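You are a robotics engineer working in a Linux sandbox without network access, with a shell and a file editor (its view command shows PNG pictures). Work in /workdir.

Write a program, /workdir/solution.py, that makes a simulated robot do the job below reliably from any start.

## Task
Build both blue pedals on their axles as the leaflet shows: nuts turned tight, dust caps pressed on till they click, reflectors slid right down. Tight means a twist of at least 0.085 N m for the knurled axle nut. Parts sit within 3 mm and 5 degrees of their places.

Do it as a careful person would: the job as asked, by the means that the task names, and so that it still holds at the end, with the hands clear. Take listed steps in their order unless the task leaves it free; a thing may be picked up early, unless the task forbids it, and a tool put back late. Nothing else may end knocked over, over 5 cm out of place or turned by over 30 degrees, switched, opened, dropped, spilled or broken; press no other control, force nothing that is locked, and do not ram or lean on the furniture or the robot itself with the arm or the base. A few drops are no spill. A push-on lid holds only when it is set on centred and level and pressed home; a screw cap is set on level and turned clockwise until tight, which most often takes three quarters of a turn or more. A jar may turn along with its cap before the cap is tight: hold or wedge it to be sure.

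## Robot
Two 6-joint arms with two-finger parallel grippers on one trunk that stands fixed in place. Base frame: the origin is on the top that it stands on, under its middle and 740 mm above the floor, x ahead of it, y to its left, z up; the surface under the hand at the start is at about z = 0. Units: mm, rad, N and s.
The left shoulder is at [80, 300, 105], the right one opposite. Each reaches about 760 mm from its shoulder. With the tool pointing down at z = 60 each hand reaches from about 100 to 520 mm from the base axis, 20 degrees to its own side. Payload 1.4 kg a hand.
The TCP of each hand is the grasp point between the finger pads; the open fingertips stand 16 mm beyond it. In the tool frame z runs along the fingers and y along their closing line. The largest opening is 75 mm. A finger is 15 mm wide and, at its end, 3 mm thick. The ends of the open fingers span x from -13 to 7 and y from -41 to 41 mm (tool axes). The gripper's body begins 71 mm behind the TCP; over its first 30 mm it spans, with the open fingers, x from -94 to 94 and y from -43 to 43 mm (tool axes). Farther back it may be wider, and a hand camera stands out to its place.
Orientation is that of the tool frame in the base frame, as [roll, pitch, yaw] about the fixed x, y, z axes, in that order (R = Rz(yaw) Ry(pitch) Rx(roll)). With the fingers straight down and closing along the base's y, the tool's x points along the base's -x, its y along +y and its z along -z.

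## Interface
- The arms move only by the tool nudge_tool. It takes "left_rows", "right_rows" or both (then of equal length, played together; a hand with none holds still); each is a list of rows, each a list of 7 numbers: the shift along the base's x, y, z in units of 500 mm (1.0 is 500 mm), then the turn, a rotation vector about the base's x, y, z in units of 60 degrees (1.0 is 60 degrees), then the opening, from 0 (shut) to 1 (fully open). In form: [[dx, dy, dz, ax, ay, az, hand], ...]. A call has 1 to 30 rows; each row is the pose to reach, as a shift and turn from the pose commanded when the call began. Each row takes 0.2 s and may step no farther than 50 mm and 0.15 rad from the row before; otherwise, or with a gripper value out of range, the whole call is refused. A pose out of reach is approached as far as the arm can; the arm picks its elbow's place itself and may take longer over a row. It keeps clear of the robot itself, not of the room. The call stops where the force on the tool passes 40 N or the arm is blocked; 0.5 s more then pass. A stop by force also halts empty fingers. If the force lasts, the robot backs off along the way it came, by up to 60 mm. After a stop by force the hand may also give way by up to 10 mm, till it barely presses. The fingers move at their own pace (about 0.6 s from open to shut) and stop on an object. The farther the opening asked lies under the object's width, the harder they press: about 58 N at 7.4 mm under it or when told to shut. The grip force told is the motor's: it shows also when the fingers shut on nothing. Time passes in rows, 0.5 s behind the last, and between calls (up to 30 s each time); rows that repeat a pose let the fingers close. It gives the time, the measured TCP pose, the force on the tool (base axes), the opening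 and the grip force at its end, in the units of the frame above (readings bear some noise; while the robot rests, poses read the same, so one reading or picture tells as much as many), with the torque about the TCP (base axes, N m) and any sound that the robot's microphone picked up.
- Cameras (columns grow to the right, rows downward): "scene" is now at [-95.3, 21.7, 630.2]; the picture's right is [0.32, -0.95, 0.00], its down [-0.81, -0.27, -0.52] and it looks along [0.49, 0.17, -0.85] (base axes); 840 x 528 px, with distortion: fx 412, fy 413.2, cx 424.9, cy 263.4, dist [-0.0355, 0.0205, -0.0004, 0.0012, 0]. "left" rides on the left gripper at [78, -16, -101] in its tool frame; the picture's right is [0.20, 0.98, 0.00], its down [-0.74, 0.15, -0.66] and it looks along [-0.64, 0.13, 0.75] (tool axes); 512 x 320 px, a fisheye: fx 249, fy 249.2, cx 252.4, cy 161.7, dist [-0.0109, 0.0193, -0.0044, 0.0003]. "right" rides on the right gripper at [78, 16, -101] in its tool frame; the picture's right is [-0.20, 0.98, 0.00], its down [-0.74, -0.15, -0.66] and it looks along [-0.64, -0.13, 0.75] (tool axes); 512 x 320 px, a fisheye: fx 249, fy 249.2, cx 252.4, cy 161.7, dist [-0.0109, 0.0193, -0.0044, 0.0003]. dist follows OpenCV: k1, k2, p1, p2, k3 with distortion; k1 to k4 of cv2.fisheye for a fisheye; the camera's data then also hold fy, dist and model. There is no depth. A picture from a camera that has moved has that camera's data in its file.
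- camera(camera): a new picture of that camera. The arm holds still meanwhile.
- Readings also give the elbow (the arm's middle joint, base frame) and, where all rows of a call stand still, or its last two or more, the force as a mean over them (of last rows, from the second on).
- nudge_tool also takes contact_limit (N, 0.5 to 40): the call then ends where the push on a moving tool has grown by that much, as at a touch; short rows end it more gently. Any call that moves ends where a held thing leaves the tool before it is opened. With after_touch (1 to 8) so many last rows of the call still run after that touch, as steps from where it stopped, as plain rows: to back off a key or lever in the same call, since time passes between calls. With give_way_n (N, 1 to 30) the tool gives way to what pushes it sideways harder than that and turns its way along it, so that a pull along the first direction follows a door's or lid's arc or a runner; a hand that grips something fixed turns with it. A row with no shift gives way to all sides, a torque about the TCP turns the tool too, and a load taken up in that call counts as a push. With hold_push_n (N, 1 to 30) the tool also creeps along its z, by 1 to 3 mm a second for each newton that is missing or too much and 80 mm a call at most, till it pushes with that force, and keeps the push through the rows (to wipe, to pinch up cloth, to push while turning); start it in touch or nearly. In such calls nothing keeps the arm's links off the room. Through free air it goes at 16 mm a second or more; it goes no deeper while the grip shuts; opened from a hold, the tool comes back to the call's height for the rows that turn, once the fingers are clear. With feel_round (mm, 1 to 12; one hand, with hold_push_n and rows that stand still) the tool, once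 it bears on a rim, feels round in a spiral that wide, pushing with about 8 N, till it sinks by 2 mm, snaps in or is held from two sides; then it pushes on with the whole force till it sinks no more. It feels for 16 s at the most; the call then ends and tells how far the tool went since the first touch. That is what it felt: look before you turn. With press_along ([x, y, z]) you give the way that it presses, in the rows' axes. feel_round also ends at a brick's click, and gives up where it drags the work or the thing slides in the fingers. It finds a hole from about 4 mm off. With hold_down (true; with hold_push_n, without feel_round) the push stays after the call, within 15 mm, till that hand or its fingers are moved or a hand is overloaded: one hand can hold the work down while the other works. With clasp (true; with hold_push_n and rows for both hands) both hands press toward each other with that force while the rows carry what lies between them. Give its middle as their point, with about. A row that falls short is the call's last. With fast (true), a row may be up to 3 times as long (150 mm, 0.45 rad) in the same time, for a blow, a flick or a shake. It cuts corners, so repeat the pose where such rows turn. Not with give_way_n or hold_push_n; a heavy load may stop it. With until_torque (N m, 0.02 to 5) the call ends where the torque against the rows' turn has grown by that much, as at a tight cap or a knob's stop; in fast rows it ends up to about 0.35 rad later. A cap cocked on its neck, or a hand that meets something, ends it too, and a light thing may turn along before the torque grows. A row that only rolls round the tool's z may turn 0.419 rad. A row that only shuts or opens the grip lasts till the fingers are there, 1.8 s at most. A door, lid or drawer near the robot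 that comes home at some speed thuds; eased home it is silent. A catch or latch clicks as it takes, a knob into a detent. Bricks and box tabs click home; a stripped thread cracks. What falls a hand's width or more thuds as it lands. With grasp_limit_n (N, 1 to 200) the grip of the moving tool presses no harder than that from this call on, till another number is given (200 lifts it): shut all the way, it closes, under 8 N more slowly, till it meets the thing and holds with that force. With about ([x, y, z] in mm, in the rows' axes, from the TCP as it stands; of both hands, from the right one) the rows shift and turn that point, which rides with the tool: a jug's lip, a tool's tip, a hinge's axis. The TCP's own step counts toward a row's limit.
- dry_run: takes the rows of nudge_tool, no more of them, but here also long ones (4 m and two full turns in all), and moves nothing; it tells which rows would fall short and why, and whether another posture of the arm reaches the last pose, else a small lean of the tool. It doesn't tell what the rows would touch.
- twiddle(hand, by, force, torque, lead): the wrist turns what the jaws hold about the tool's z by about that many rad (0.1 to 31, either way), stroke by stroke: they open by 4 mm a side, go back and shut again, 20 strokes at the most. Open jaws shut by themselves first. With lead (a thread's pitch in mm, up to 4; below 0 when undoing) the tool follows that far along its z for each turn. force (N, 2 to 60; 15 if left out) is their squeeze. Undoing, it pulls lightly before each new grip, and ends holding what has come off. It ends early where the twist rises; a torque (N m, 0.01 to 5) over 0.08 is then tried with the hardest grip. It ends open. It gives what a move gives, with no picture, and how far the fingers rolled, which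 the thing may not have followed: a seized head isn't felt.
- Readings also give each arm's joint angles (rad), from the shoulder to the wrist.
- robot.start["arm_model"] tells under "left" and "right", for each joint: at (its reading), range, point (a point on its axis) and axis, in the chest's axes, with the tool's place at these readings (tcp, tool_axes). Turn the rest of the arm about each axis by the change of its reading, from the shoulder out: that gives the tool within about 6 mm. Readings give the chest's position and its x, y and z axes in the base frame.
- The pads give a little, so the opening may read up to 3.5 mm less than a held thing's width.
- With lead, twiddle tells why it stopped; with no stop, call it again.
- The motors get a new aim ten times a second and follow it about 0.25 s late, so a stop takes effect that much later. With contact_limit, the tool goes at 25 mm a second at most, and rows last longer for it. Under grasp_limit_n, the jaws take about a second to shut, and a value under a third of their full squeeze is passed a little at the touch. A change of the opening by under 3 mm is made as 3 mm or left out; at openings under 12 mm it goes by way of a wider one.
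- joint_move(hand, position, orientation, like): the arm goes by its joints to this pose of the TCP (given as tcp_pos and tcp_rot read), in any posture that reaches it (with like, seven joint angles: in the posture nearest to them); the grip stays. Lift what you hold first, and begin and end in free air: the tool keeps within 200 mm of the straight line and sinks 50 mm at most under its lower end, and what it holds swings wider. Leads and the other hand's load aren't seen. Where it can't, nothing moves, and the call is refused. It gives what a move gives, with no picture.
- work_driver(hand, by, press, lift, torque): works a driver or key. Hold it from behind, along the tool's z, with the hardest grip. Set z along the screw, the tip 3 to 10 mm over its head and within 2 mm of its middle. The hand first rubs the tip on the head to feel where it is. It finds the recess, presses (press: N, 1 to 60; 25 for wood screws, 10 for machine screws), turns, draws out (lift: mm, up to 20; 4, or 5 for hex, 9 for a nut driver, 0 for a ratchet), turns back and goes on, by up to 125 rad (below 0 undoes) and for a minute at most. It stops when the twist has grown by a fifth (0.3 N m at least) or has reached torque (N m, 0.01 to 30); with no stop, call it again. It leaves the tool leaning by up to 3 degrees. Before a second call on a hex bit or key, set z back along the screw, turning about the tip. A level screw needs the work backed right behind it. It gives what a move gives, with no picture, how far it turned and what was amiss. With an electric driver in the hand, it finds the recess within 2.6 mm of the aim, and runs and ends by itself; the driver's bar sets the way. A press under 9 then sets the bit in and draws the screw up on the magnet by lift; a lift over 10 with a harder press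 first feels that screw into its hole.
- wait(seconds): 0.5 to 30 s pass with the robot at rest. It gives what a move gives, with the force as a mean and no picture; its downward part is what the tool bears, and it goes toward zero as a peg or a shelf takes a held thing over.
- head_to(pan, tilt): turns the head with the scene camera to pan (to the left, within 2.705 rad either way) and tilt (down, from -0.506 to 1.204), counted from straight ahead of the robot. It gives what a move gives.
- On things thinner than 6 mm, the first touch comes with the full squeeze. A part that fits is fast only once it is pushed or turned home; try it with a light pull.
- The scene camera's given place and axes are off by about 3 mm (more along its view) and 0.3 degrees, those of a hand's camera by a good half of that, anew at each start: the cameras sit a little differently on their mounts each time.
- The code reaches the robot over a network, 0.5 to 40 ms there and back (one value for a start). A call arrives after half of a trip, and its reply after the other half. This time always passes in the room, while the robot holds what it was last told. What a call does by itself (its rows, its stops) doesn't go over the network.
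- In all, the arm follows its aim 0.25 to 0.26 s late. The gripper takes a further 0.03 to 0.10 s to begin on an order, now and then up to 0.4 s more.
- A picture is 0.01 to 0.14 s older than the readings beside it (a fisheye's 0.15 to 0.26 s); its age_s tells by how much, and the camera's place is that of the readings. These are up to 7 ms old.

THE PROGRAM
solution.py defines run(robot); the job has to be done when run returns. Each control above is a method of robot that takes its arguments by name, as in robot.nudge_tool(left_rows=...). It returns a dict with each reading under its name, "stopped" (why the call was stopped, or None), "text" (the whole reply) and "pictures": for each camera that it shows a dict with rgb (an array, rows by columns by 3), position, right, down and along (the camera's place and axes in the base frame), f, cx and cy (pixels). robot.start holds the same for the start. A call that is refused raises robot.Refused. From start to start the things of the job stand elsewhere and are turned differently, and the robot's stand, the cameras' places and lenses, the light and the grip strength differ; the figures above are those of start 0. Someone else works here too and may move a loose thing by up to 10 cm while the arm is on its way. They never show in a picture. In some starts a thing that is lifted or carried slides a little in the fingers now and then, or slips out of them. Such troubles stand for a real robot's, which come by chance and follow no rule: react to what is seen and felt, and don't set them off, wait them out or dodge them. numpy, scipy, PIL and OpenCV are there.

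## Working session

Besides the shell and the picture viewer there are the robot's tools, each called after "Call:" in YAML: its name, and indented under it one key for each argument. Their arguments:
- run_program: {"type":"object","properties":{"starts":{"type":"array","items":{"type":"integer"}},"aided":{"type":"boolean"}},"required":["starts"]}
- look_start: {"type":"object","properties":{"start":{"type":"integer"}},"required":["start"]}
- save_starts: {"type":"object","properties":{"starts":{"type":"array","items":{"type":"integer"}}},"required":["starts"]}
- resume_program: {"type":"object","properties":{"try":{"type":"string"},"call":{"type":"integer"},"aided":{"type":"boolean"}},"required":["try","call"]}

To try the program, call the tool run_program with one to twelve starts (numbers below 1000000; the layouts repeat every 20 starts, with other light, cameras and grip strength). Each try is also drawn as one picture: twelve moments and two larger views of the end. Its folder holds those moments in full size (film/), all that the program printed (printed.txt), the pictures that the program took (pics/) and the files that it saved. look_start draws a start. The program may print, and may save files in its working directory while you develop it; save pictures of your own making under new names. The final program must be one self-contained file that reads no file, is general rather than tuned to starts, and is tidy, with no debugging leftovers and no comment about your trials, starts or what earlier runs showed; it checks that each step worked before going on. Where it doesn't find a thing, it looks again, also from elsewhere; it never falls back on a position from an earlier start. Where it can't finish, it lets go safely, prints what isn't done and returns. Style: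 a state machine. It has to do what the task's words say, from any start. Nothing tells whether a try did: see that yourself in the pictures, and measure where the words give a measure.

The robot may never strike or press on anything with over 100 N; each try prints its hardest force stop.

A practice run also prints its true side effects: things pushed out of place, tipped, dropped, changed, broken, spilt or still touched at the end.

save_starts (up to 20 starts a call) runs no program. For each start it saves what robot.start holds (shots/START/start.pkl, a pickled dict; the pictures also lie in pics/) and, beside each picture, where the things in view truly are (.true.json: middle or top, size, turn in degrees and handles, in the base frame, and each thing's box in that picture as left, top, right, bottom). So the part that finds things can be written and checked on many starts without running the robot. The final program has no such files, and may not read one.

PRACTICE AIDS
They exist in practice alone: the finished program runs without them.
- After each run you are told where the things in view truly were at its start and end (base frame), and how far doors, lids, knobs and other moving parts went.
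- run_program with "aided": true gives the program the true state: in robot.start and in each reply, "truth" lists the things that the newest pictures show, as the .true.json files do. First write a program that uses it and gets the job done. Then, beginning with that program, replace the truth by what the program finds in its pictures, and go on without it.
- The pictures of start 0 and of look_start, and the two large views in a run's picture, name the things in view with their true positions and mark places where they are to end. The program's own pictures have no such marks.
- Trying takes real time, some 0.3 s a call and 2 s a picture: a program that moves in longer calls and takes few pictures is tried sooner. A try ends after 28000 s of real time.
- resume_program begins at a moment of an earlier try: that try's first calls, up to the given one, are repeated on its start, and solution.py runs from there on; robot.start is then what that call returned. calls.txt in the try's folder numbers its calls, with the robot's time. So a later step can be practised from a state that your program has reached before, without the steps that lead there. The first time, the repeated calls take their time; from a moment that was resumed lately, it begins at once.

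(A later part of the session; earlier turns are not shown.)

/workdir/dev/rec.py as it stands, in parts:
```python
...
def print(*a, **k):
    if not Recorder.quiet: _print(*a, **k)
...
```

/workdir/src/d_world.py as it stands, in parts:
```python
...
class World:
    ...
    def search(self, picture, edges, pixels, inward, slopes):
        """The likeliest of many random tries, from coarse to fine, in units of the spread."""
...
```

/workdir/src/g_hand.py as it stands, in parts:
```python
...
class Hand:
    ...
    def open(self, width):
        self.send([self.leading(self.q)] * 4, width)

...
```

```bash
cd /workdir; for s in 102; do grep -n "== tighten" runs/020_start$s/notes.txt | head -3; awk '/== approach nut/{p=1} p' runs/020_start$s/notes.txt | head -150 | cut -c1-200; done
```

```text
163:#632 == tighten nut left cost 0.0 lean 12 -75 -195 from [334.8  28.4 125.6]
210:#749 == tighten nut right cost 0.0 lean 12 5 -115 from [ 334.4 -112.8  111.6]
224:#772 == tighten nut right cost 0.0 lean 12 5 -115 from [ 334.6 -113.   108.2]
#603 == approach nut left cost 2.4 lean 12 -30 -135 from [401.7 131.1   0. ]
#606    seek nut seen 0.73/0.78 at [401.6 131.1   0. ] moved [-0. -0.  0.] [0. 0. 0.] true-est [-0.6  1.9  0.5] z [0.0, 11.0] tilt 0 est 0.0
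#614    seek nut seen 0.68/0.75 at [401.6 131.1   0. ] moved [-0. -0.  0.] [-0. -0.  0.] true-est [-0.6  1.9  0.5] z [0.0, 11.0] tilt 0 est 0.0
#614 == grasp 
#615    glide to z 19.1 miss [0.7 0.2 0.4] F [0.0, -0.2, 2.2] w 32.7
#617    take nut 0.62 at [401.9 131.2   0.1] moved [0.3 0.2 0.1] w 16.5 54.1 true-est [0.1 2.8 0.4] z [0.0, 11.0] tilt 0 est 0.0
#619    seek nut seen 0.60/0.60 at [400.2 132.1  19.8] moved [0. 0. 0.] [0. 0. 0.] true-est [-0.2  2.9 -0.3] z [20.0, 31.0] tilt 0 est 0.4
#619 == bring 
#621    seek nut seen 0.62/0.67 at [331.9  26.3 144.4] moved [0. 0. 0.] [0. 0. 0.] true-est [0.1 2.7 0.1] z [144.0, 155.0] tilt 0 est 0.2
#621 == align 
#623    seek nut seen 0.52/0.56 at [335.   28.4 132.3] moved [0. 0. 0.] [0. 0. 0.] true-est [0.  2.6 0.2] z [133.0, 144.0] tilt 0 est 0.2
#623 == insert 
#624    glide to z 145.0 miss [ 0.6 -0.4  0.7] F [2.0, -0.7, 2.7] w 16.5
#624 == press_home 
#625    press 4 [334.9  28.  123.6] F [-0.2, 0.7, 6.9]
#626    press 8 [334.6  28.1 122.5] F [0.2, -2.5, 15.4]
#629    seek nut seen 0.51/0.57 at [335.1  27.7 125.3] moved [0. 0. 0.] [0. 0. 0.] true-est [-0.1  2.3  0.2] z [126.0, 137.0] tilt 0 est 0.1
#629 == release 
#629    open None grip 54.5 16.5
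#631 == check 
#632    seek nut seen 0.61/0.65 at [334.8  28.4 125.6] moved [ 0.1  0.4 -0.2] [-0.1 -0.  -0. ] true-est [ 0.2  1.6 -0.1] z [126.0, 137.0] tilt 0 est 0.1
#632 == tighten nut left cost 0.0 lean 12 -75 -195 from [334.8  28.4 125.6]
#633    short [ -1.9   4.9 -22.3   0.4  -1.8  -2.3] [-0.  1.  0.  0.  0.  0.]
#634    seek nut seen 0.72/0.73 at [334.9  28.3 125.5] moved [ 0.1 -0.1 -0.1] [ 0. -0.  0.] true-est [0.1 1.7 0. ] z [126.0, 137.0] tilt 0 est 0.1
#637    glide to z 144.6 miss [-0.3 -0.3  0.9] F [4.6, -4.9, 3.6] w 27.5
#638    open [0.02, -0.07, 0.03] grip 0.1 27.5
#641    open [-0.01, -0.07, 0.12] grip 0.0 27.5
#644    open [-0.02, -0.09, 0.08] grip 0.0 27.5
#647    seek nut seen 0.72/0.73 at [334.9  28.3 125.5] moved [ 0. -0. -0.] [ 0.  0. -0.] true-est [0.1 1.7 0. ] z [126.0, 137.0] tilt 0 est 0.1
#649    open [0.06, 0.04, 0.07] grip 21.0 16.7
#653    open [-0.03, 0.01, 0.06] grip 26.1 16.5
#657    open [0.04, -0.06, 0.11] grip 20.7 16.7
#660    seek nut seen 0.76/0.76 at [335.   28.3 124.5] moved [0. 0. 0.] [ 0.  0. -0.] true-est [0.  1.7 0. ] z [125.0, 136.0] tilt 0 est 0.1
#662    open [0.02, -0.11, 0.1] grip 26.4 16.5
#666    open [-0.1, -0.17, 0.07] grip 20.6 16.7
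#670    open [0.0, -0.02, 0.06] grip 26.8 16.5
#673    seek nut seen 0.73/0.73 at [335.   28.3 123.5] moved [0. 0. 0.] [-0.  0.  0.] true-est [0.  1.7 0. ] z [124.0, 135.0] tilt 0 est 0.1
#675    open [0.05, -0.05, 0.08] grip 25.9 16.5
#679    open [-0.06, -0.02, 0.09] grip 21.0 16.7
#683    open [0.05, -0.06, 0.08] grip 20.8 16.7
#686    seek nut seen 0.73/0.73 at [335.   28.3 122.5] moved [0. 0. 0.] [-0.  0.  0.] true-est [0.  1.7 0. ] z [123.0, 134.0] tilt 0 est 0.1
#688    open [-0.03, -0.08, 0.13] grip 20.1 16.7
#692    open [-0.07, -0.15, 0.11] grip 20.6 16.7
#696    open [-0.03, -0.16, 0.1] grip 20.4 16.7
#699    seek nut seen 0.73/0.74 at [335.   28.3 121.5] moved [0. 0. 0.] [ 0.  0. -0.] true-est [0.  1.7 0. ] z [122.0, 133.0] tilt 0 est 0.1
#701    open [0.05, -0.09, 0.1] grip 20.7 16.7
#705    open [-0.09, -0.2, 0.08] grip 32.9 16.5
#709    open [-0.03, -0.15, 0.1] grip 32.6 16.5
#712    seek nut seen 0.71/0.70 at [335.   28.3 120.5] moved [0. 0. 0.] [ 0. -0.  0.] true-est [-0.   1.7 -0. ] z [121.0, 132.0] tilt 0 est 0.1
#714    open [0.07, -0.13, 0.11] grip 32.8 16.5
#718    open [-0.02, -0.09, 0.08] grip 39.4 16.5
#722    open [-0.09, -0.17, 0.21] grip 39.6 16.5
#725    seek nut seen 0.69/0.69 at [335.   28.3 119.5] moved [ 0.   0.  -0.6] [ 0. -0.  0.] true-est [-0.   1.7 -0. ] z [120.0, 131.0] tilt 0 est 0.1
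#727    open [-0.01, -0.11, 0.12] grip 40.4 16.7
#731    open [0.02, -0.1, 0.25] grip 49.3 16.7
#735    open [-0.03, -0.18, 0.23] grip 53.8 16.5
#738 == approach nut right cost 2.5 lean 12 15 -60 from [402.1 -75.3   0. ]
#741    seek nut UNSEEN 0.00/0.00 at [402.1 -75.3   0. ] moved [0. 0. 0.] [0. 0. 0.] true-est [-0.1  2.3  0.5] z [0.0, 11.0] tilt 0 est 0.0
#741    XX Trouble('the nut is not where it was')
#741 == recover 
#741    open None grip 0.2 32.7
#743 == survey 
#747    seek jig seen 0.78/0.78 at [334.6 -42.1   0. ] moved [-0.  0. -0.] [-0. -0. -0.] 
#747    seek rack seen 0.86/0.88 at [220.2 -92.8   0. ] moved [-0.  0. -0.] [-0.  0. -0.] 
#747    seek cap seen 0.96/0.96 at [ 425.3 -181.9    0. ] moved [ 0. -0.  0.] [ 0. -0.  0.] true-est [0.7 2.9 0.5] z [0.0, 21.0] tilt 0 est 0.0
#747    seek cap seen 0.85/0.85 at [218.3 199.3   0. ] moved [ 0. -0.  0.] [-0.  0.  0.] true-est [-0.3  1.7  0.5] z [0.0, 21.0] tilt 0 est 0.0
#747 == search 
#749    seek nut seen 0.14/0.41 at [ 334.4 -112.8  111.6] moved [ 0.  -0.7 -8.4] [-0.   0.9 -0.1] true-est [  67.5   39.8 -111.1] z [0.0, 11.0] tilt 0 est 0.9
#749 == tighten nut right cost 0.0 lean 12 5 -115 from [ 334.4 -112.8  111.6]
#751    seek nut seen 0.54/0.64 at [ 334.5 -112.9  108.2] moved [ 0.1 -0.1 -3.4] [ 0.3 -0.2  0. ] true-est [  67.4   39.9 -107.7] z [0.0, 11.0] tilt 0 est 0.7
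#756    glide to z 127.3 miss [-0.1  0.3  0.4] F [-0.3, 0.2, 1.7] w 27.8
#757    open [0.1, 0.02, 0.09] grip 0.0 27.8
#760    open [0.08, -0.05, 0.07] grip 0.1 27.8
#763    open [0.1, 0.01, 0.07] grip 0.5 27.8
#765    XX Trouble('the nut does not get tight')
#765 == recover 
#765    open [-0.02, -0.09, -0.06] grip 0.1 27.8
#767 == survey 
#772    seek jig seen 0.76/0.76 at [334.7 -42.1   0. ] moved [ 0.  0. -0.] [-0. -0. -0.] 
#772    seek rack seen 0.86/0.87 at [220.2 -92.8   0. ] moved [-0.  0. -0.] [-0.  0.  0.] 
#772    seek cap seen 0.97/0.97 at [ 425.3 -181.9    0. ] moved [ 0. -0.  0.] [ 0. -0.  0.] true-est [0.7 2.9 0.5] z [0.0, 21.0] tilt 0 est 0.0
#772    seek cap seen 0.84/0.84 at [218.4 199.3   0. ] moved [ 0. -0.  0.] [-0.  0.  0.] true-est [-0.4  1.7  0.5] z [0.0, 21.0] tilt 0 est 0.0
#772 == tighten nut right cost 0.0 lean 12 5 -115 from [ 334.6 -113.   108.2]
#775    seek nut seen 0.62/0.64 at [ 334.6 -113.   108.5] moved [ 0.  -0.1  0.2] [0.  0.  0.1] true-est [  67.4   40.  -108. ] z [0.0, 11.0] tilt 0 est 0.8
#779    glide to z 127.6 miss [ 0.2 -0.8  0.4] F [0.7, 0.0, 2.0] w 27.8
#780    open [0.09, 0.0, 0.05] grip 0.2 27.8
#783    open [0.1, -0.01, 0.08] grip 0.6 27.8
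#786    open [0.11, 0.0, 0.05] grip 0.1 27.8
#788    XX Trouble('the nut does not get tight')
#788 == recover 
#788    open [-0.04, -0.1, -0.08] grip 0.2 27.8
#790 == survey 
#795    seek jig seen 0.77/0.77 at [334.7 -42.1   0. ] moved [ 0.  0. -0.] [-0. -0. -0.] 
#795    seek rack seen 0.86/0.87 at [220.3 -92.8   0. ] moved [-0.  0. -0.] [-0.  0.  0.] 
#795    seek cap seen 0.96/0.96 at [ 425.3 -182.     0. ] moved [-0. -0.  0.] [ 0. -0.  0.] true-est [0.7 3.  0.5] z [0.0, 21.0] tilt 0 est 0.0
#795    seek cap seen 0.85/0.85 at [218.5 199.2   0. ] moved [ 0. -0.  0.] [-0.  0.  0.] true-est [-0.5  1.8  0.5] z [0.0, 21.0] tilt 0 est 0.0
#795 == tighten nut right cost 0.0 lean 12 5 -115 from [ 334.6 -113.   108.5]
#798    seek nut seen 0.62/0.62 at [ 334.6 -113.   108.5] moved [-0. -0.  0.] [ 0.2 -0.   0. ] true-est [  67.4   40.1 -108. ] z [0.0, 11.0] tilt 0 est 0.8
#802    glide to z 127.6 miss [-0.4  0.5  3.5] F [4.5, 2.0, 2.7] w 27.8
#803    open [0.08, -0.01, 0.04] grip 0.2 27.8
#806    open [0.07, 0.01, 0.07] grip 0.1 27.8
#809    open [0.1, 0.0, 0.08] grip 0.0 27.8
#811    XX Trouble('the nut does not get tight')
#811 == recover 
#811    open [-0.03, -0.1, -0.08] grip 0.0 27.8
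#813 == survey 
#818    seek jig seen 0.76/0.76 at [334.7 -42.1   0. ] moved [ 0.  0. -0.] [-0. -0. -0.] 
#818    seek rack seen 0.86/0.88 at [220.3 -92.8   0. ] moved [-0.  0. -0.] [-0.  0.  0.] 
#818    seek cap seen 0.96/0.96 at [ 425.3 -182.     0. ] moved [-0. -0.  0.] [ 0. -0.  0.] true-est [0.7 3.  0.5] z [0.0, 21.0] tilt 0 est 0.0
#818    seek cap seen 0.84/0.84 at [218.5 199.2   0. ] moved [ 0. -0.  0.] [-0.  0.  0.] true-est [-0.5  1.8  0.5] z [0.0, 21.0] tilt 0 est 0.0
#818 == tighten nut right cost 0.0 lean 12 5 -115 from [ 334.6 -113.1  108.5]
#821    seek nut seen 0.64/0.65 at [ 334.6 -113.1  108.6] moved [-0. -0.  0.] [ 0.1 -0.1  0. ] true-est [  67.4   40.1 -108.1] z [0.0, 11.0] tilt 0 est 0.8
#826    glide to z 127.7 miss [-0.2 -0.1 -1.3] F [2.5, 0.9, 1.9] w 27.8
#827    open [0.08, -0.06, 0.07] grip 0.1 27.8
#830    open [0.11, 0.01, 0.08] grip 0.5 27.8
#833    open [0.06, -0.01, 0.07] grip 0.1 27.8
#835    XX Trouble('the nut does not get tight')
#835 == recover 
#835    open [-0.07, -0.11, -0.06] grip 0.0 27.8
#837 == survey 
#842    seek jig seen 0.77/0.77 at [334.7 -42.1   0. ] moved [ 0.  0. -0.] [-0. -0. -0.] 
#842    seek rack seen 0.86/0.88 at [220.3 -92.8   0. ] moved [-0.  0. -0.] [-0.  0.  0.] 
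#842    seek cap seen 0.96/0.96 at [ 425.3 -182.     0. ] moved [-0. -0.  0.] [ 0. -0.  0.] true-est [0.7 3.  0.5] z [0.0, 21.0] tilt 0 est 0.0
#842    seek cap seen 0.84/0.85 at [218.5 199.2   0. ] moved [ 0. -0.  0.] [-0.  0.  0.] true-est [-0.5  1.8  0.5] z [0.0, 21.0] tilt 0 est 0.0
#842 == tighten nut right cost 0.0 lean 12 5 -115 from [ 334.6 -113.1  108.6]
#845    seek nut seen 0.65/0.66 at [ 334.6 -113.1  108.6] moved [ 0. -0.  0.] [ 0.1 -0.1  0. ] true-est [  67.3   40.2 -108.1] z [0.0, 11.0] tilt 0 est 0.8
#848    glide to z 127.7 miss [-0.  -0.1  2.7] F [4.3, 2.5, 2.5] w 27.8
#849    open [0.1, 0.0, 0.08] grip 0.0 27.8
#852    open [0.08, -0.03, 0.06] grip 0.0 27.8
#855    open [0.08, -0.04, 0.03] grip 0.2 27.8
#857    XX Trouble('the nut does not get tight')
#857 == recover 
#857    open [-0.05, -0.1, -0.11] grip 0.0 27.8
#859 == survey 
#864    seek jig seen 0.76/0.76 at [334.7 -42.2   0. ] moved [ 0.  0. -0.] [-0. -0. -0.] 
#864    seek rack seen 0.87/0.88 at [220.3 -92.8   0. ] moved [-0.  0. -0.] [-0.  0.  0.] 
#864    seek cap seen 0.95/0.96 at [ 425.3 -182.     0. ] moved [-0. -0.  0.] [ 0. -0.  0.] true-est [0.7 3.  0.5] z [0.0, 21.0] tilt 0 est 0.0
#864    seek cap seen 0.84/0.85 at [218.5 199.2   0. ] moved [ 0. -0.  0.] [-0.  0.  0.] true-est [-0.5  1.8  0.5] z [0.0, 21.0] tilt 0 est 0.0
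#864 == tighten nut right cost 0.0 lean 12 5 -115 from [ 334.6 -113.1  108.6]
#867    seek nut seen 0.63/0.65 at [ 334.6 -113.1  108.6] moved [-0. -0.  0.] [ 0. -0.  0.] true-est [  67.4   40.2 -108.1] z [0.0, 11.0] tilt 0 est 0.8
#869    glide to z 127.7 miss [ 0.4  1.1 -0.6] F [1.2, -0.7, 1.7] w 27.8
#870    open [0.11, 0.0, 0.02] grip 0.0 27.8
#873    open [0.08, -0.01, 0.08] grip 0.2 27.8
#876    open [0.11, -0.02, 0.07] grip 0.1 27.8
#878    XX Trouble('the nut does not get tight')
#878 == recover 
#878    open [0.0, -0.08, -0.02] grip 0.4 27.8
#880 == survey 
#885    seek jig seen 0.77/0.77 at [334.7 -42.2   0. ] moved [ 0.  0. -0.] [-0. -0. -0.] 
#885    seek rack seen 0.87/0.87 at [220.3 -92.8   0. ] moved [-0.  0. -0.] [-0.  0.  0.] 
```

View /workdir/runs/020_start107/film.png

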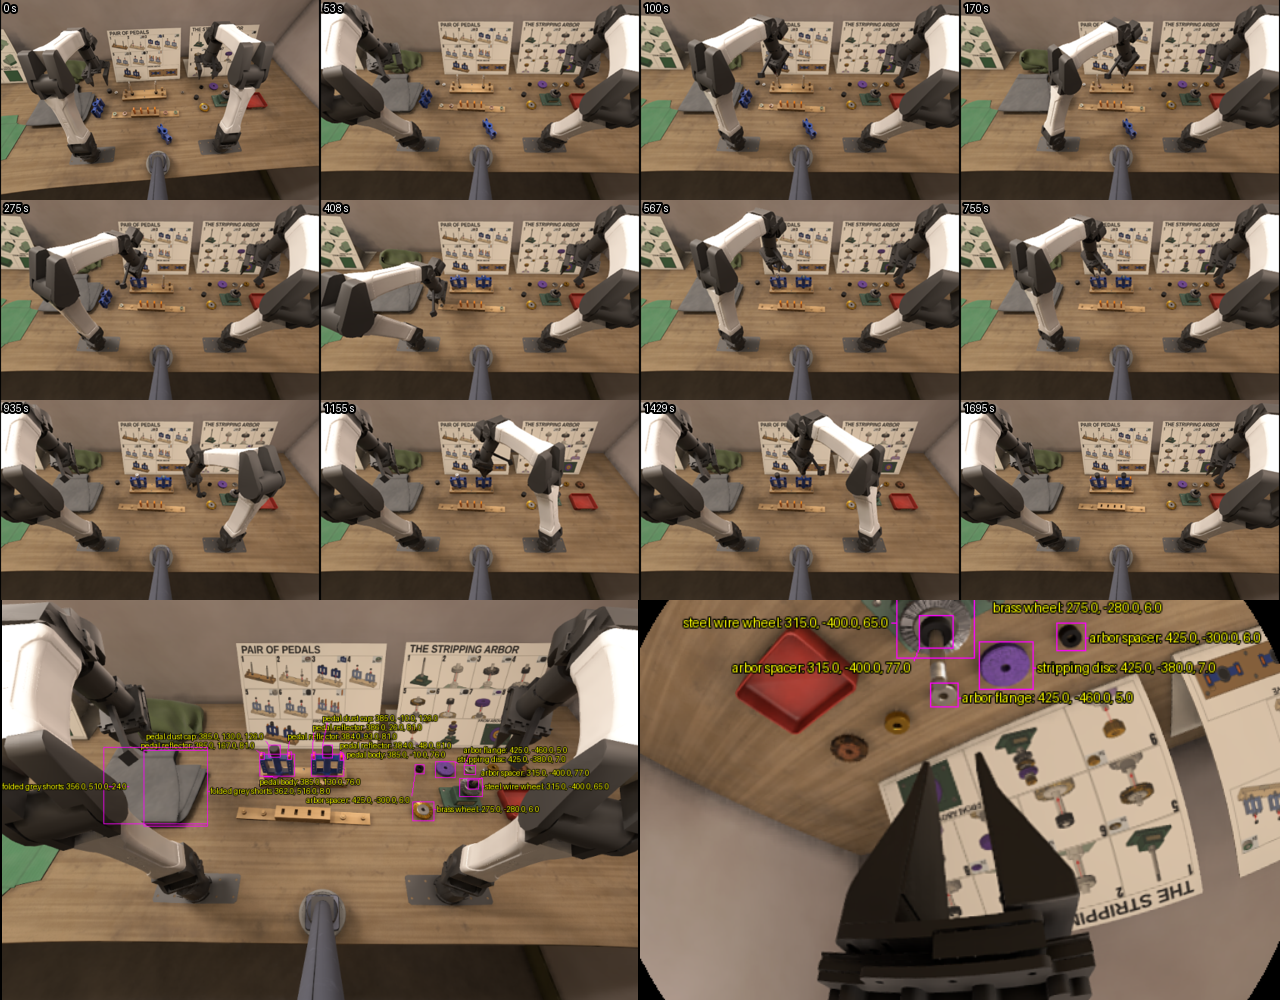

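```bash
cd /workdir; cat > dev/nn.sh <<'E'
#!/bin/bash
# nn.sh RUN FROM TO : notes between two call numbers
awk -v a=$2 -v b=$3 '{n=substr($1,2)+0} n>=a && n<=b' /workdir/runs/$1/notes.txt | grep -v "seek \(jig\|rack\)" | sed 's/  */ /g; s/\[ /[/g; s/ \]/]/g; s/-0\. /0 /g; s/-0\.\]/0]/g; s/\. / /g; s/\.\]/]/g; s/moved \[0 0 0\] \[0 0 0\] //' | cut -c1-${4:-170}
E
chmod +x dev/nn.sh; grep -n "UNSEEN\|XX" runs/020_start103/notes.txt | head -12 | cut -c1-170; echo;  grep -h "UNSEEN\|XX" runs/020_start1{00,01,04,05,07,08,09,10,11}/notes.txt -H | cut -c6-200
```

```text
196:#691    seek nut UNSEEN 0.33/0.39 at [318.1  45.5   0. ] moved [0. 0. 0.] [0. 0. 0.] true-est [-1.1  0.5  0.5] z [0.0, 11.0] tilt 0 est 0.0
197:#691    XX Trouble('the nut is not where it was')
206:#700    seek nut UNSEEN 0.36/0.37 at [385.5 129.8 120. ] moved [0. 0. 0.] [0. 0. 0.] true-est [  -0.5 -139.8   -0.5] z [120.0, 131.0] tilt 0 est 0.0
207:#700    seek nut UNSEEN 0.31/0.37 at [385.5 129.8 126. ] moved [0. 0. 0.] [0. 0. 0.] true-est [  -0.5 -139.8   -6.5] z [120.0, 131.0] tilt 0 est 0.0
210:#702    seek nut UNSEEN 0.21/0.29 at [386.2 130.4 139.3] moved [0. 0. 0.] [0. 0. 0.] true-est [  -1.6 -140.6  -19.8] z [120.0, 131.0] tilt 0 est 3.8
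211:#702    XX Trouble('the nut is not where it was')
220:#710    seek nut UNSEEN 0.23/0.36 at [385.4 129.9 120. ] moved [0. 0. 0.] [0. 0. 0.] true-est [  -0.4 -139.9   -0.5] z [120.0, 131.0] tilt 0 est 0.0
221:#710    seek nut UNSEEN 0.35/0.36 at [385.4 129.9 126. ] moved [0. 0. 0.] [0. 0. 0.] true-est [  -0.4 -139.9   -6.5] z [120.0, 131.0] tilt 0 est 0.0
224:#712    seek nut UNSEEN 0.17/0.29 at [386.  130.1 139.6] moved [0. 0. 0.] [0. 0. 0.] true-est [  -1.4 -140.3  -20.1] z [120.0, 131.0] tilt 0 est 4.1
225:#712    XX Trouble('the nut is not where it was')
236:#722    seek nut UNSEEN 0.14/0.19 at [385.4 129.6 123.9] moved [0. 0. 0.] [0. 0. 0.] true-est [  -0.4 -139.6   -4.4] z [120.0, 131.0] tilt 0 est 0.1
237:#722    XX Trouble('the nut is not where it was')

020_start100/notes.txt:#315    XX Trouble('the fingers met something')
020_start100/notes.txt:#376    XX Trouble('the fingers met something')
020_start101/notes.txt:#889    XX Trouble('the reflector catches at a height of 99 mm')
020_start104/notes.txt:#536    seek nut UNSEEN 0.36/0.40 at [314.6   9.9   0.1] moved [0. 0. 0.] [0. 0. 0.] true-est [ 0.4 -4.9  0.4] z [0.0, 11.0] tilt 0 est 0.0
020_start104/notes.txt:#536    XX Trouble('the nut is not where it was')
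020_start104/notes.txt:#544    seek nut UNSEEN 0.25/0.28 at [383.8 135.5 120. ] moved [0. 0. 0.] [0. 0. 0.] true-est [   1.2 -145.5   -0.5] z [120.0, 131.0] tilt 0 est 0.0
020_start104/notes.txt:#544    seek nut UNSEEN 0.05/0.28 at [383.8 135.5 126. ] moved [0. 0. 0.] [0. 0. 0.] true-est [   1.2 -145.5   -6.5] z [120.0, 131.0] tilt 0 est 0.0
020_start104/notes.txt:#544    seek nut UNSEEN 0.07/0.09 at [383.8 135.5 132. ] moved [0. 0. 0.] [0. 0. 0.] true-est [   1.2 -145.5  -12.5] z [120.0, 131.0] tilt 0 est 0.0
020_start104/notes.txt:#582    seek nut UNSEEN 0.36/0.42 at [314.6  10.6  20.9] moved [0. 0. 0.] [0. 0. 0.] true-est [ 1.4 -5.6 -0.4] z [21.0, 32.0] tilt 0 est 0.1
020_start105/notes.txt:#558    seek nut UNSEEN 0.34/0.35 at [387.3 178.8 144. ] moved [0. 0. 0.] [0. 0. 0.] true-est [-3.3  0.2 -0.5] z [144.0, 155.0] tilt 0 est 0.1
020_start105/notes.txt:#803    XX Trouble('stopped in row 21 (left hand): the held thing left the tool; the commanded pose is now the measured one')
020_start105/notes.txt:#829    XX Trouble('stopped in row 22 (left hand): the held thing left the tool; the commanded pose is now the measured one')
020_start105/notes.txt:#857    XX Trouble('stopped in row 22 (left hand): the held thing left the tool; the commanded pose is now the measured one')
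020_start108/notes.txt:#918    XX Trouble('the reflector catches at a height of 99 mm')
020_start109/notes.txt:#670    XX Trouble('the nut is not down')
020_start109/notes.txt:#1001    XX Trouble('something holds the arm back')
020_start109/notes.txt:#1011    XX Trouble('something holds the arm back')
020_start110/notes.txt:#852    seek cap UNSEEN 0.00/0.03 at [ 250.2 -191.     0. ] moved [0. 0. 0.] [0. 0. 0.] true-est [-91.2 -15.    0.5] z [0.0, 21.0] tilt 0 est 0.0
020_start110/notes.txt:#852    XX Trouble('the cap is not where it was')
020_start111/notes.txt:#707    XX Trouble('stopped in row 1 (left hand): the force on the tool passed its limit at 57 N (the readings are from after the stop); the commanded pose is now the measu
```

```bash
cd /workdir; cat dev/crops.py; python3 dev/crops.py "020_start103:691;020_start104:536,582;020_start105:558;020_start102:741;020_start107:536" "(150,40,380,240)" 3 2 2>&1 | tail -3
```

```text
"""crops.py "run:call,call;run:call" crop cols scale : raw hand pictures, turned upright"""
import sys,pickle,numpy as np,cv2
sys.path.insert(0,'/workdir/dev'); from sheet import sheet
ims=[];lab=[]
for part in sys.argv[1].split(';'):
    run,ids=part.split(':'); L=pickle.load(open(f'/workdir/runs/{run}/log.pkl','rb'))
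    for i in ids.split(','):
        n,k,r=L[int(i)]; im=r['pictures'][k['camera']]['rgb'][:,:,::-1]
        if k['camera']!='scene': im=im[::-1,::-1]
        ims.append((255*(np.asarray(im)/255.)**.75).astype(np.uint8)); lab.append(run[:3]+'/'+run[9:]+' '+i)
sheet(ims,'/workdir/v/a.png',int(sys.argv[3]),float(sys.argv[4]),crop=eval(sys.argv[2]),labels=lab)
```

View /workdir/v/a.png

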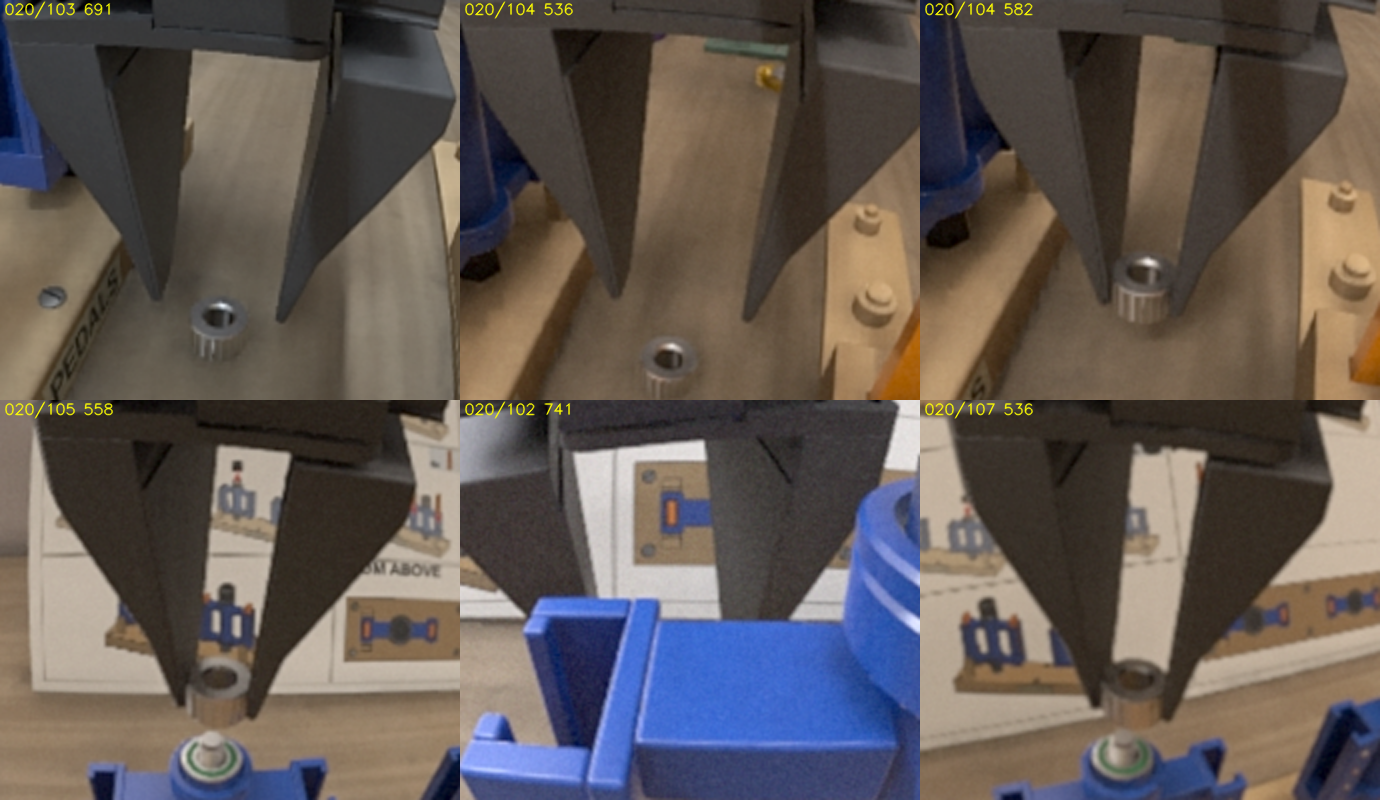

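```bash
cd /workdir; grep -n "== approach\|XX" runs/020_start106/notes.txt | head -12 | cut -c1-150; n=$(grep "== approach green" runs/020_start106/notes.txt | tail -1 | cut -d' ' -f1 | tr -d '#'); dev/nn.sh 020_start106 $n $((n+48)) | head -60;  grep -m1 -A28 set_down runs/020_start106/notes.txt | cut -c1-170
```

```text
4:#52 == approach red left cost 1.2 lean 12 -150 -120 from [229.6  96.7  13. ]
24:#92 == approach red right cost 1.3 lean 18 -30 -45 from [ 241.3 -122.9   13. ]
45:#129 == approach body right cost 1.6 lean 30 -60 -60 from [ 455.3 -119.4   -0. ]
71:#164 == approach body left cost 1.7 lean 30 -90 -90 from [428.8 277.1  -0. ]
99:#296 == approach green left cost 1.5 lean 12 -120 -120 from [226.7 151.7  13. ]
118:#366 == approach green left cost 1.7 lean 18 -165 -120 from [ 244.5 -178.1   13. ]
140:#403    XX Trouble('the green catches at a height of 118 mm')
153:#425    XX Trouble('the green catches at a height of 118 mm')
165:#438    XX Trouble('the green catches at a height of 118 mm')
179:#456    XX Trouble('the green catches at a height of 118 mm')
193:#516    XX Trouble('the green catches at a height of 5 mm')
205:#558    XX Trouble('the green catches at a height of 5 mm')
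#366 == approach green left cost 1.7 lean 18 -165 -120 from [244.5 -178.1 13]
#367 short [-5.1 -18.2 21.5 1.9 0.6 1.4] [0 1 0 0 0 0]
#368 seek green seen 0.68/0.68 at [244.5 -178.1 13] true-est [-2.5 1.1 0.5] z [13.0, 20.0] tilt 0 est 0.0
#370 seek green seen 0.69/0.69 at [244.5 -178 13] true-est [-2.5 1 0.5] z [13.0, 20.0] tilt 0 est 0.0
#370 == grasp 
#371 glide to z 31.4 miss [0.4 0.4 3.1] F [3.8, -8.4, 0.0] w 32.7
#372 glide to z 30.4 miss [0.1 1.9 -5] F [-1.2, 2.2, 0.7] w 32.7
#374 take green 0.69 at [245.4 -177.8 13.1] moved [0.9 0.2 0.1] w 17.4 57.8 true-est [-2.4 0.8 0.4] z [13.0, 20.0] tilt 0 est 0.1
#376 seek green seen 0.61/0.66 at [245.4 -177.8 30] true-est [-2.4 0.8 -0.5] z [30.0, 37.0] tilt 0 est 0.3
#376 == bring 
#378 seek green seen 0.45/0.48 at [389.1 -5 143.6] true-est [-1.1 0 -0.1] z [143.0, 151.0] tilt 0 est 0.1
#378 == align 
#386 seek green seen 0.50/0.55 at [386.1 -11.7 134.2] true-est [-1.1 0.7 0.3] z [134.0, 142.0] tilt 1 est 0.5
#393 short [-1.6 5.3 -22.4 9.1 2.6 -1.7] [1 1 1 -1 1 1]
#395 seek green seen 0.44/0.50 at [387.5 -9.6 127.7] true-est [-1.6 0.6 -0.2] z [128.0, 135.0] tilt 1 est 0.7
#398 seek green seen 0.50/0.54 at [386.5 -10.2 132] true-est [-1.5 0.2 0.5] z [132.0, 139.0] tilt 0 est 0.0
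#398 == insert 
#399 glide to z 133.6 miss [0.4 0.1 1.6] F [6.5, -5.3, 3.0] w 17.4
#400 glide to z 126.6 miss [0.1 0.4 6.8] F [5.1, -5.6, 4.5] w 17.4
#401 glide to z 118.6 miss [0.3 0.2 13.2] F [1.8, -1.7, 12.7] w 17.4
#402 glide to z 106.6 miss [0.1 0.4 24.6] F [0.5, -1.2, 15.2] w 17.4
#403 glide to z 86.6 miss [-1 -0.5 43.8] F [-1.8, 1.3, 21.3] w 17.4
#403 XX Trouble('the green catches at a height of 118 mm')
#403 == recover 
#407 == bring 
#409 seek green seen 0.46/0.49 at [386.8 -10.2 144.4] true-est [-1.8 0.2 0.1] z [145.0, 152.0] tilt 0 est 0.0
#409 == align 
#460 == set_down 
#476 == bring 
#477    short [-3.7 -1.1 21.8 -9.   1.9 -9.4] [ 0.  1.  1. -1. -0.  0.]
#478    seek green seen 0.65/0.73 at [159.9  -5.   19.6] moved [0. 0. 0.] [0. 0. 0.] true-est [-1.9  1.  -0.1] z [20.0, 27.0] tilt 1 est 0.6
#478 == align 
#487    seek green seen 0.67/0.74 at [161.6   0.    5.7] moved [0. 0. 0.] [0. 0. 0.] true-est [-1.6  0.9 -0.2] z [6.0, 13.0] tilt 1 est 0.2
#496    seek green seen 0.67/0.75 at [159.9  -0.8   5.6] moved [0. 0. 0.] [0. 0. 0.] true-est [-1.9  0.8 -0.1] z [6.0, 13.0] tilt 1 est 0.2
#505    seek green seen 0.66/0.75 at [162.2  -1.    5.6] moved [0. 0. 0.] [0. 0. 0.] true-est [-1.2  1.  -0.1] z [6.0, 13.0] tilt 1 est 0.2
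#514    seek green seen 0.68/0.77 at [158.8  -1.9   5.4] moved [0. 0. 0.] [0. 0. 0.] true-est [-1.8  0.9  0.1] z [6.0, 13.0] tilt 1 est 0.4
#514 == insert 
#515    glide to z 12.6 miss [-0.5 -1.6  5.2] F [-2.3, 1.0, 12.9] w 17.4
#516    glide to z 6.6 miss [-0.7 -1.6 11. ] F [-1.7, 2.1, 19.7] w 17.4
#516    XX Trouble('the green catches at a height of 5 mm')
#516 == recover 
#520 == bring 
#522    seek green seen 0.69/0.77 at [154.9   2.2   7.1] moved [0. 0. 0.] [0. 0. 0.] true-est [-1.9  0.9  0.4] z [7.0, 14.0] tilt 1 est 1.3
#522 == align 
#529    seek green seen 0.68/0.76 at [161.9   0.3   5.5] moved [0. 0. 0.] [0. 0. 0.] true-est [-1.9  0.7  0. ] z [6.0, 13.0] tilt 1 est 0.3
#538    seek green seen 0.65/0.73 at [160.9   0.3   5.4] moved [0. 0. 0.] [0. 0. 0.] true-est [-1.9  0.7  0.1] z [6.0, 13.0] tilt 1 est 0.2
#547    seek green seen 0.66/0.73 at [160.4  -1.5   5.6] moved [0. 0. 0.] [0. 0. 0.] true-est [-2.4  1.5 -0. ] z [6.0, 13.0] tilt 1 est 0.4
#556    seek green seen 0.66/0.75 at [160.3  -0.3   5.5] moved [0. 0. 0.] [0. 0. 0.] true-est [-2.3  1.3  0. ] z [6.0, 13.0] tilt 1 est 0.2
#556 == insert 
#557    glide to z 12.6 miss [ 0.3 -0.1  5.3] F [0.9, 0.8, 17.7] w 17.4
#558    glide to z 6.6 miss [ 0.3 -0.  10.9] F [0.1, 3.5, 21.5] w 17.4
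#558    XX Trouble('the green catches at a height of 5 mm')
#558 == recover 
#562 == bring 
#564    seek green seen 0.66/0.74 at [155.3   8.5   5.4] moved [0. 0. 0.] [0. 0. 0.] true-est [-1.3  0.6  0.1] z [5.0, 13.0] tilt 2 est 2.9
#564 == align 
```

```bash
cd /workdir; cat > dev/st.py <<'E'
import re,sys,glob,numpy as np
np.set_printoptions(precision=1,suppress=True,linewidth=200)
G={};A={};calls={}
for f in sorted(glob.glob('/workdir/runs/%s*/notes.txt'%sys.argv[1])):
    st=None;kind=None;cur=[];last=0
    for l in open(f):
        n=int(l.split()[0][1:])
        if ' == ' in l:
            calls.setdefault(st,[]).append(n-last); last=n
            st=l.split()[2]
            if st=='approach': kind=l.split()[3]
            cur=[]
        m=re.search(r'glide to z \S+ miss \[(.*?)\]',l)
        if m and st=='grasp': cur.append(np.array(m.group(1).split(),float))
        if 'take ' in l and cur: G.setdefault(kind,[]).append((f.split('/')[3][9:],n,cur[0],cur[-1],len(cur)))
for k,v in G.items():
    print(k,'first z',np.sort([x[2][2] for x in v]),'\n   last z',np.sort([x[3][2] for x in v])[[0,1,2,-3,-2,-1]],'xy',np.sort([np.hypot(*x[3][:2]) for x in v])[-5:])
for k,v in calls.items(): print(k,len(v),'calls mean %.1f max %d'%(np.mean(v),max(v)))
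E
python3 dev/st.py 020; dev/nn.sh 020_start100 305 316; dev/nn.sh 020_start100 366 377;  dev/nn.sh 020_start100 410 440 | head -20
```

```text
red first z [-1.9 -1.4 -1.  -0.7 -0.5 -0.3 -0.2 -0.2 -0.2 -0.1 -0.1  0.   0.   0.3  0.4  0.6  0.7  0.7  0.8  0.9  0.9  1.   1.2  1.8] 
   last z [-1.9 -1.4 -1.   0.9  0.9  1.7] xy [1.  1.1 1.3 1.4 1.5]
body first z [-1.1 -0.7 -0.6 -0.   0.1  0.4  0.5  0.7  0.7  0.7  0.7  0.8  0.8  0.8  0.8  0.9  1.   1.3  1.3  1.6  1.8  2.1  2.1  2.2] 
   last z [-1.1 -0.7 -0.6  2.2  2.4  2.6] xy [1.1 1.1 1.6 1.7 2.2]
green first z [-0.6 -0.2 -0.1 -0.   0.1  0.2  0.3  0.5  0.5  0.7  0.7  1.   1.1  1.4  1.4  1.4  1.5  1.8  1.9  2.3  2.5  2.5  3.1  5.2] 
   last z [-6.6 -5.  -0.6  1.7  1.8  2.7] xy [1.3 1.3 1.9 1.9 2. ]
nut first z [-1.1 -0.7 -0.6 -0.3 -0.  -0.   0.1  0.2  0.2  0.2  0.4  0.7  1.1  1.1  1.3  1.4  2.   2.4  3.2  4.9] 
   last z [-1.1 -0.7 -0.6  1.4  2.5  3.1] xy [1.3 1.3 1.5 1.5 1.9]
cap first z [-0.9 -0.8  0.1  0.3  0.3  0.5  0.5  0.6  0.7  0.9  1.3  1.4  1.5  1.7  1.9  2.   2.3  2.3] 
   last z [-0.9 -0.8 -0.8  1.8  3.1  3.4] xy [1.1 1.3 1.6 2.4 2.7]
reflector first z [-2.1 -1.  -0.7 -0.5 -0.4 -0.1 -0.1  0.1  0.2  0.4  0.4  0.4  0.4  0.4  0.5  0.5  0.6  0.7  0.7  0.8  0.8  0.8  0.9  0.9  1.   1.   1.   1.1  1.1  1.2  1.2  1.3  1.5  1.5  1.8  1.9] 
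   last z [-2.1 -1.  -0.7  1.5  1.8  1.8] xy [1.5 1.5 1.8 2.3 3.6]
None 12 calls mean 0.0 max 0
unfold 12 calls mean 4.0 max 4
survey 101 calls mean 6.7 max 79
calibrate 12 calls mean 87.4 max 178
approach 183 calls mean 6.8 max 14
grasp 148 calls mean 5.3 max 6
bring 196 calls mean 2.1 max 3
align 196 calls mean 16.0 max 36
insert 195 calls mean 2.7 max 7
release 145 calls mean 2.0 max 2
check 144 calls mean 22.9 max 182
press_home 63 calls mean 5.1 max 6
recover 140 calls mean 2.7 max 4
tighten 72 calls mean 40.0 max 142
search 41 calls mean 2.6 max 28
set_down 17 calls mean 16.0 max 16
#308 short [0.5 6.7 -24.9 9.7 0.4 2.7] [1 1 1 -1 1 1]
#313 seek body seen 0.76/0.77 at [257.9 -203.6 0] true-est [0.1 -1.4 0] z [0.0, 78.0] tilt 0 est 0.0
#313 == grasp 
#314 glide to z 83.9 miss [0 -1.3 3.1] F [3.9, -10.7, 3.5] w 40.6
#315 glide to z 82.9 miss [0.1 -1.3 4.1] F [3.8, -8.9, 2.5] w 40.6
#315 XX Trouble('the fingers met something')
#315 == recover 
#315 open [0.07, 0.04, 0.07] grip 0.1 40.6
#366 == approach body left cost 2.7 lean 36 120 -60 from [257.8 -203.6 0]
#369 seek body seen 0.75/0.75 at [257.8 -203.6 0] true-est [0.2 -1.4 0] z [0.0, 78.0] tilt 0 est 0.0
#374 seek body seen 0.73/0.74 at [257.8 -203.6 0] true-est [0.2 -1.4 0] z [0.0, 78.0] tilt 0 est 0.0
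#374 == grasp 
#375 glide to z 83.6 miss [0.2 -0.9 2.6] F [2.0, -5.2, 1.0] w 40.6
#376 glide to z 82.6 miss [0.3 -1.2 3.7] F [1.2, -3.4, 1.4] w 40.6
#376 XX Trouble('the fingers met something')
#376 == recover 
#376 open [0.11, 0.06, 0.01] grip 0.2 40.6
#427 == approach body left cost 3.1 lean 36 75 -105 from [257.8 -203.7 0]
#430 seek body seen 0.70/0.71 at [257.8 -203.6 0] true-est [0.2 -1.4 0] z [0.0, 78.0] tilt 0 est 0.0
#432 seek body seen 0.75/0.76 at [257.8 -203.6 0] true-est [0.2 -1.4 0] z [0.0, 78.0] tilt 0 est 0.0
#432 == grasp 
#433 glide to z 83.6 miss [0.2 -1.9 2.1] F [4.9, -8.5, 3.0] w 40.6
#434 glide to z 82.6 miss [-0.1 -1.7 1.5] F [1.2, -3.0, -0.8] w 40.6
#436 take body 0.74 at [258.5 -204.4 0.5] moved [0.7 -0.8 0.5] w 25.8 57.8 true-est [-0.5 -0.9 -0.5] z [0.0, 78.0] tilt 0 est 0.4
#438 seek body seen 0.73/0.73 at [256.3 -200.6 16.3] true-est [0.4 -1.1 -0.3] z [15.0, 94.0] tilt 1 est 0.6
#438 == bring 
#440 short [6.5 -15.6 22.9 -27.7 4.5 3.2] [0 0 1 0 0 0]
```

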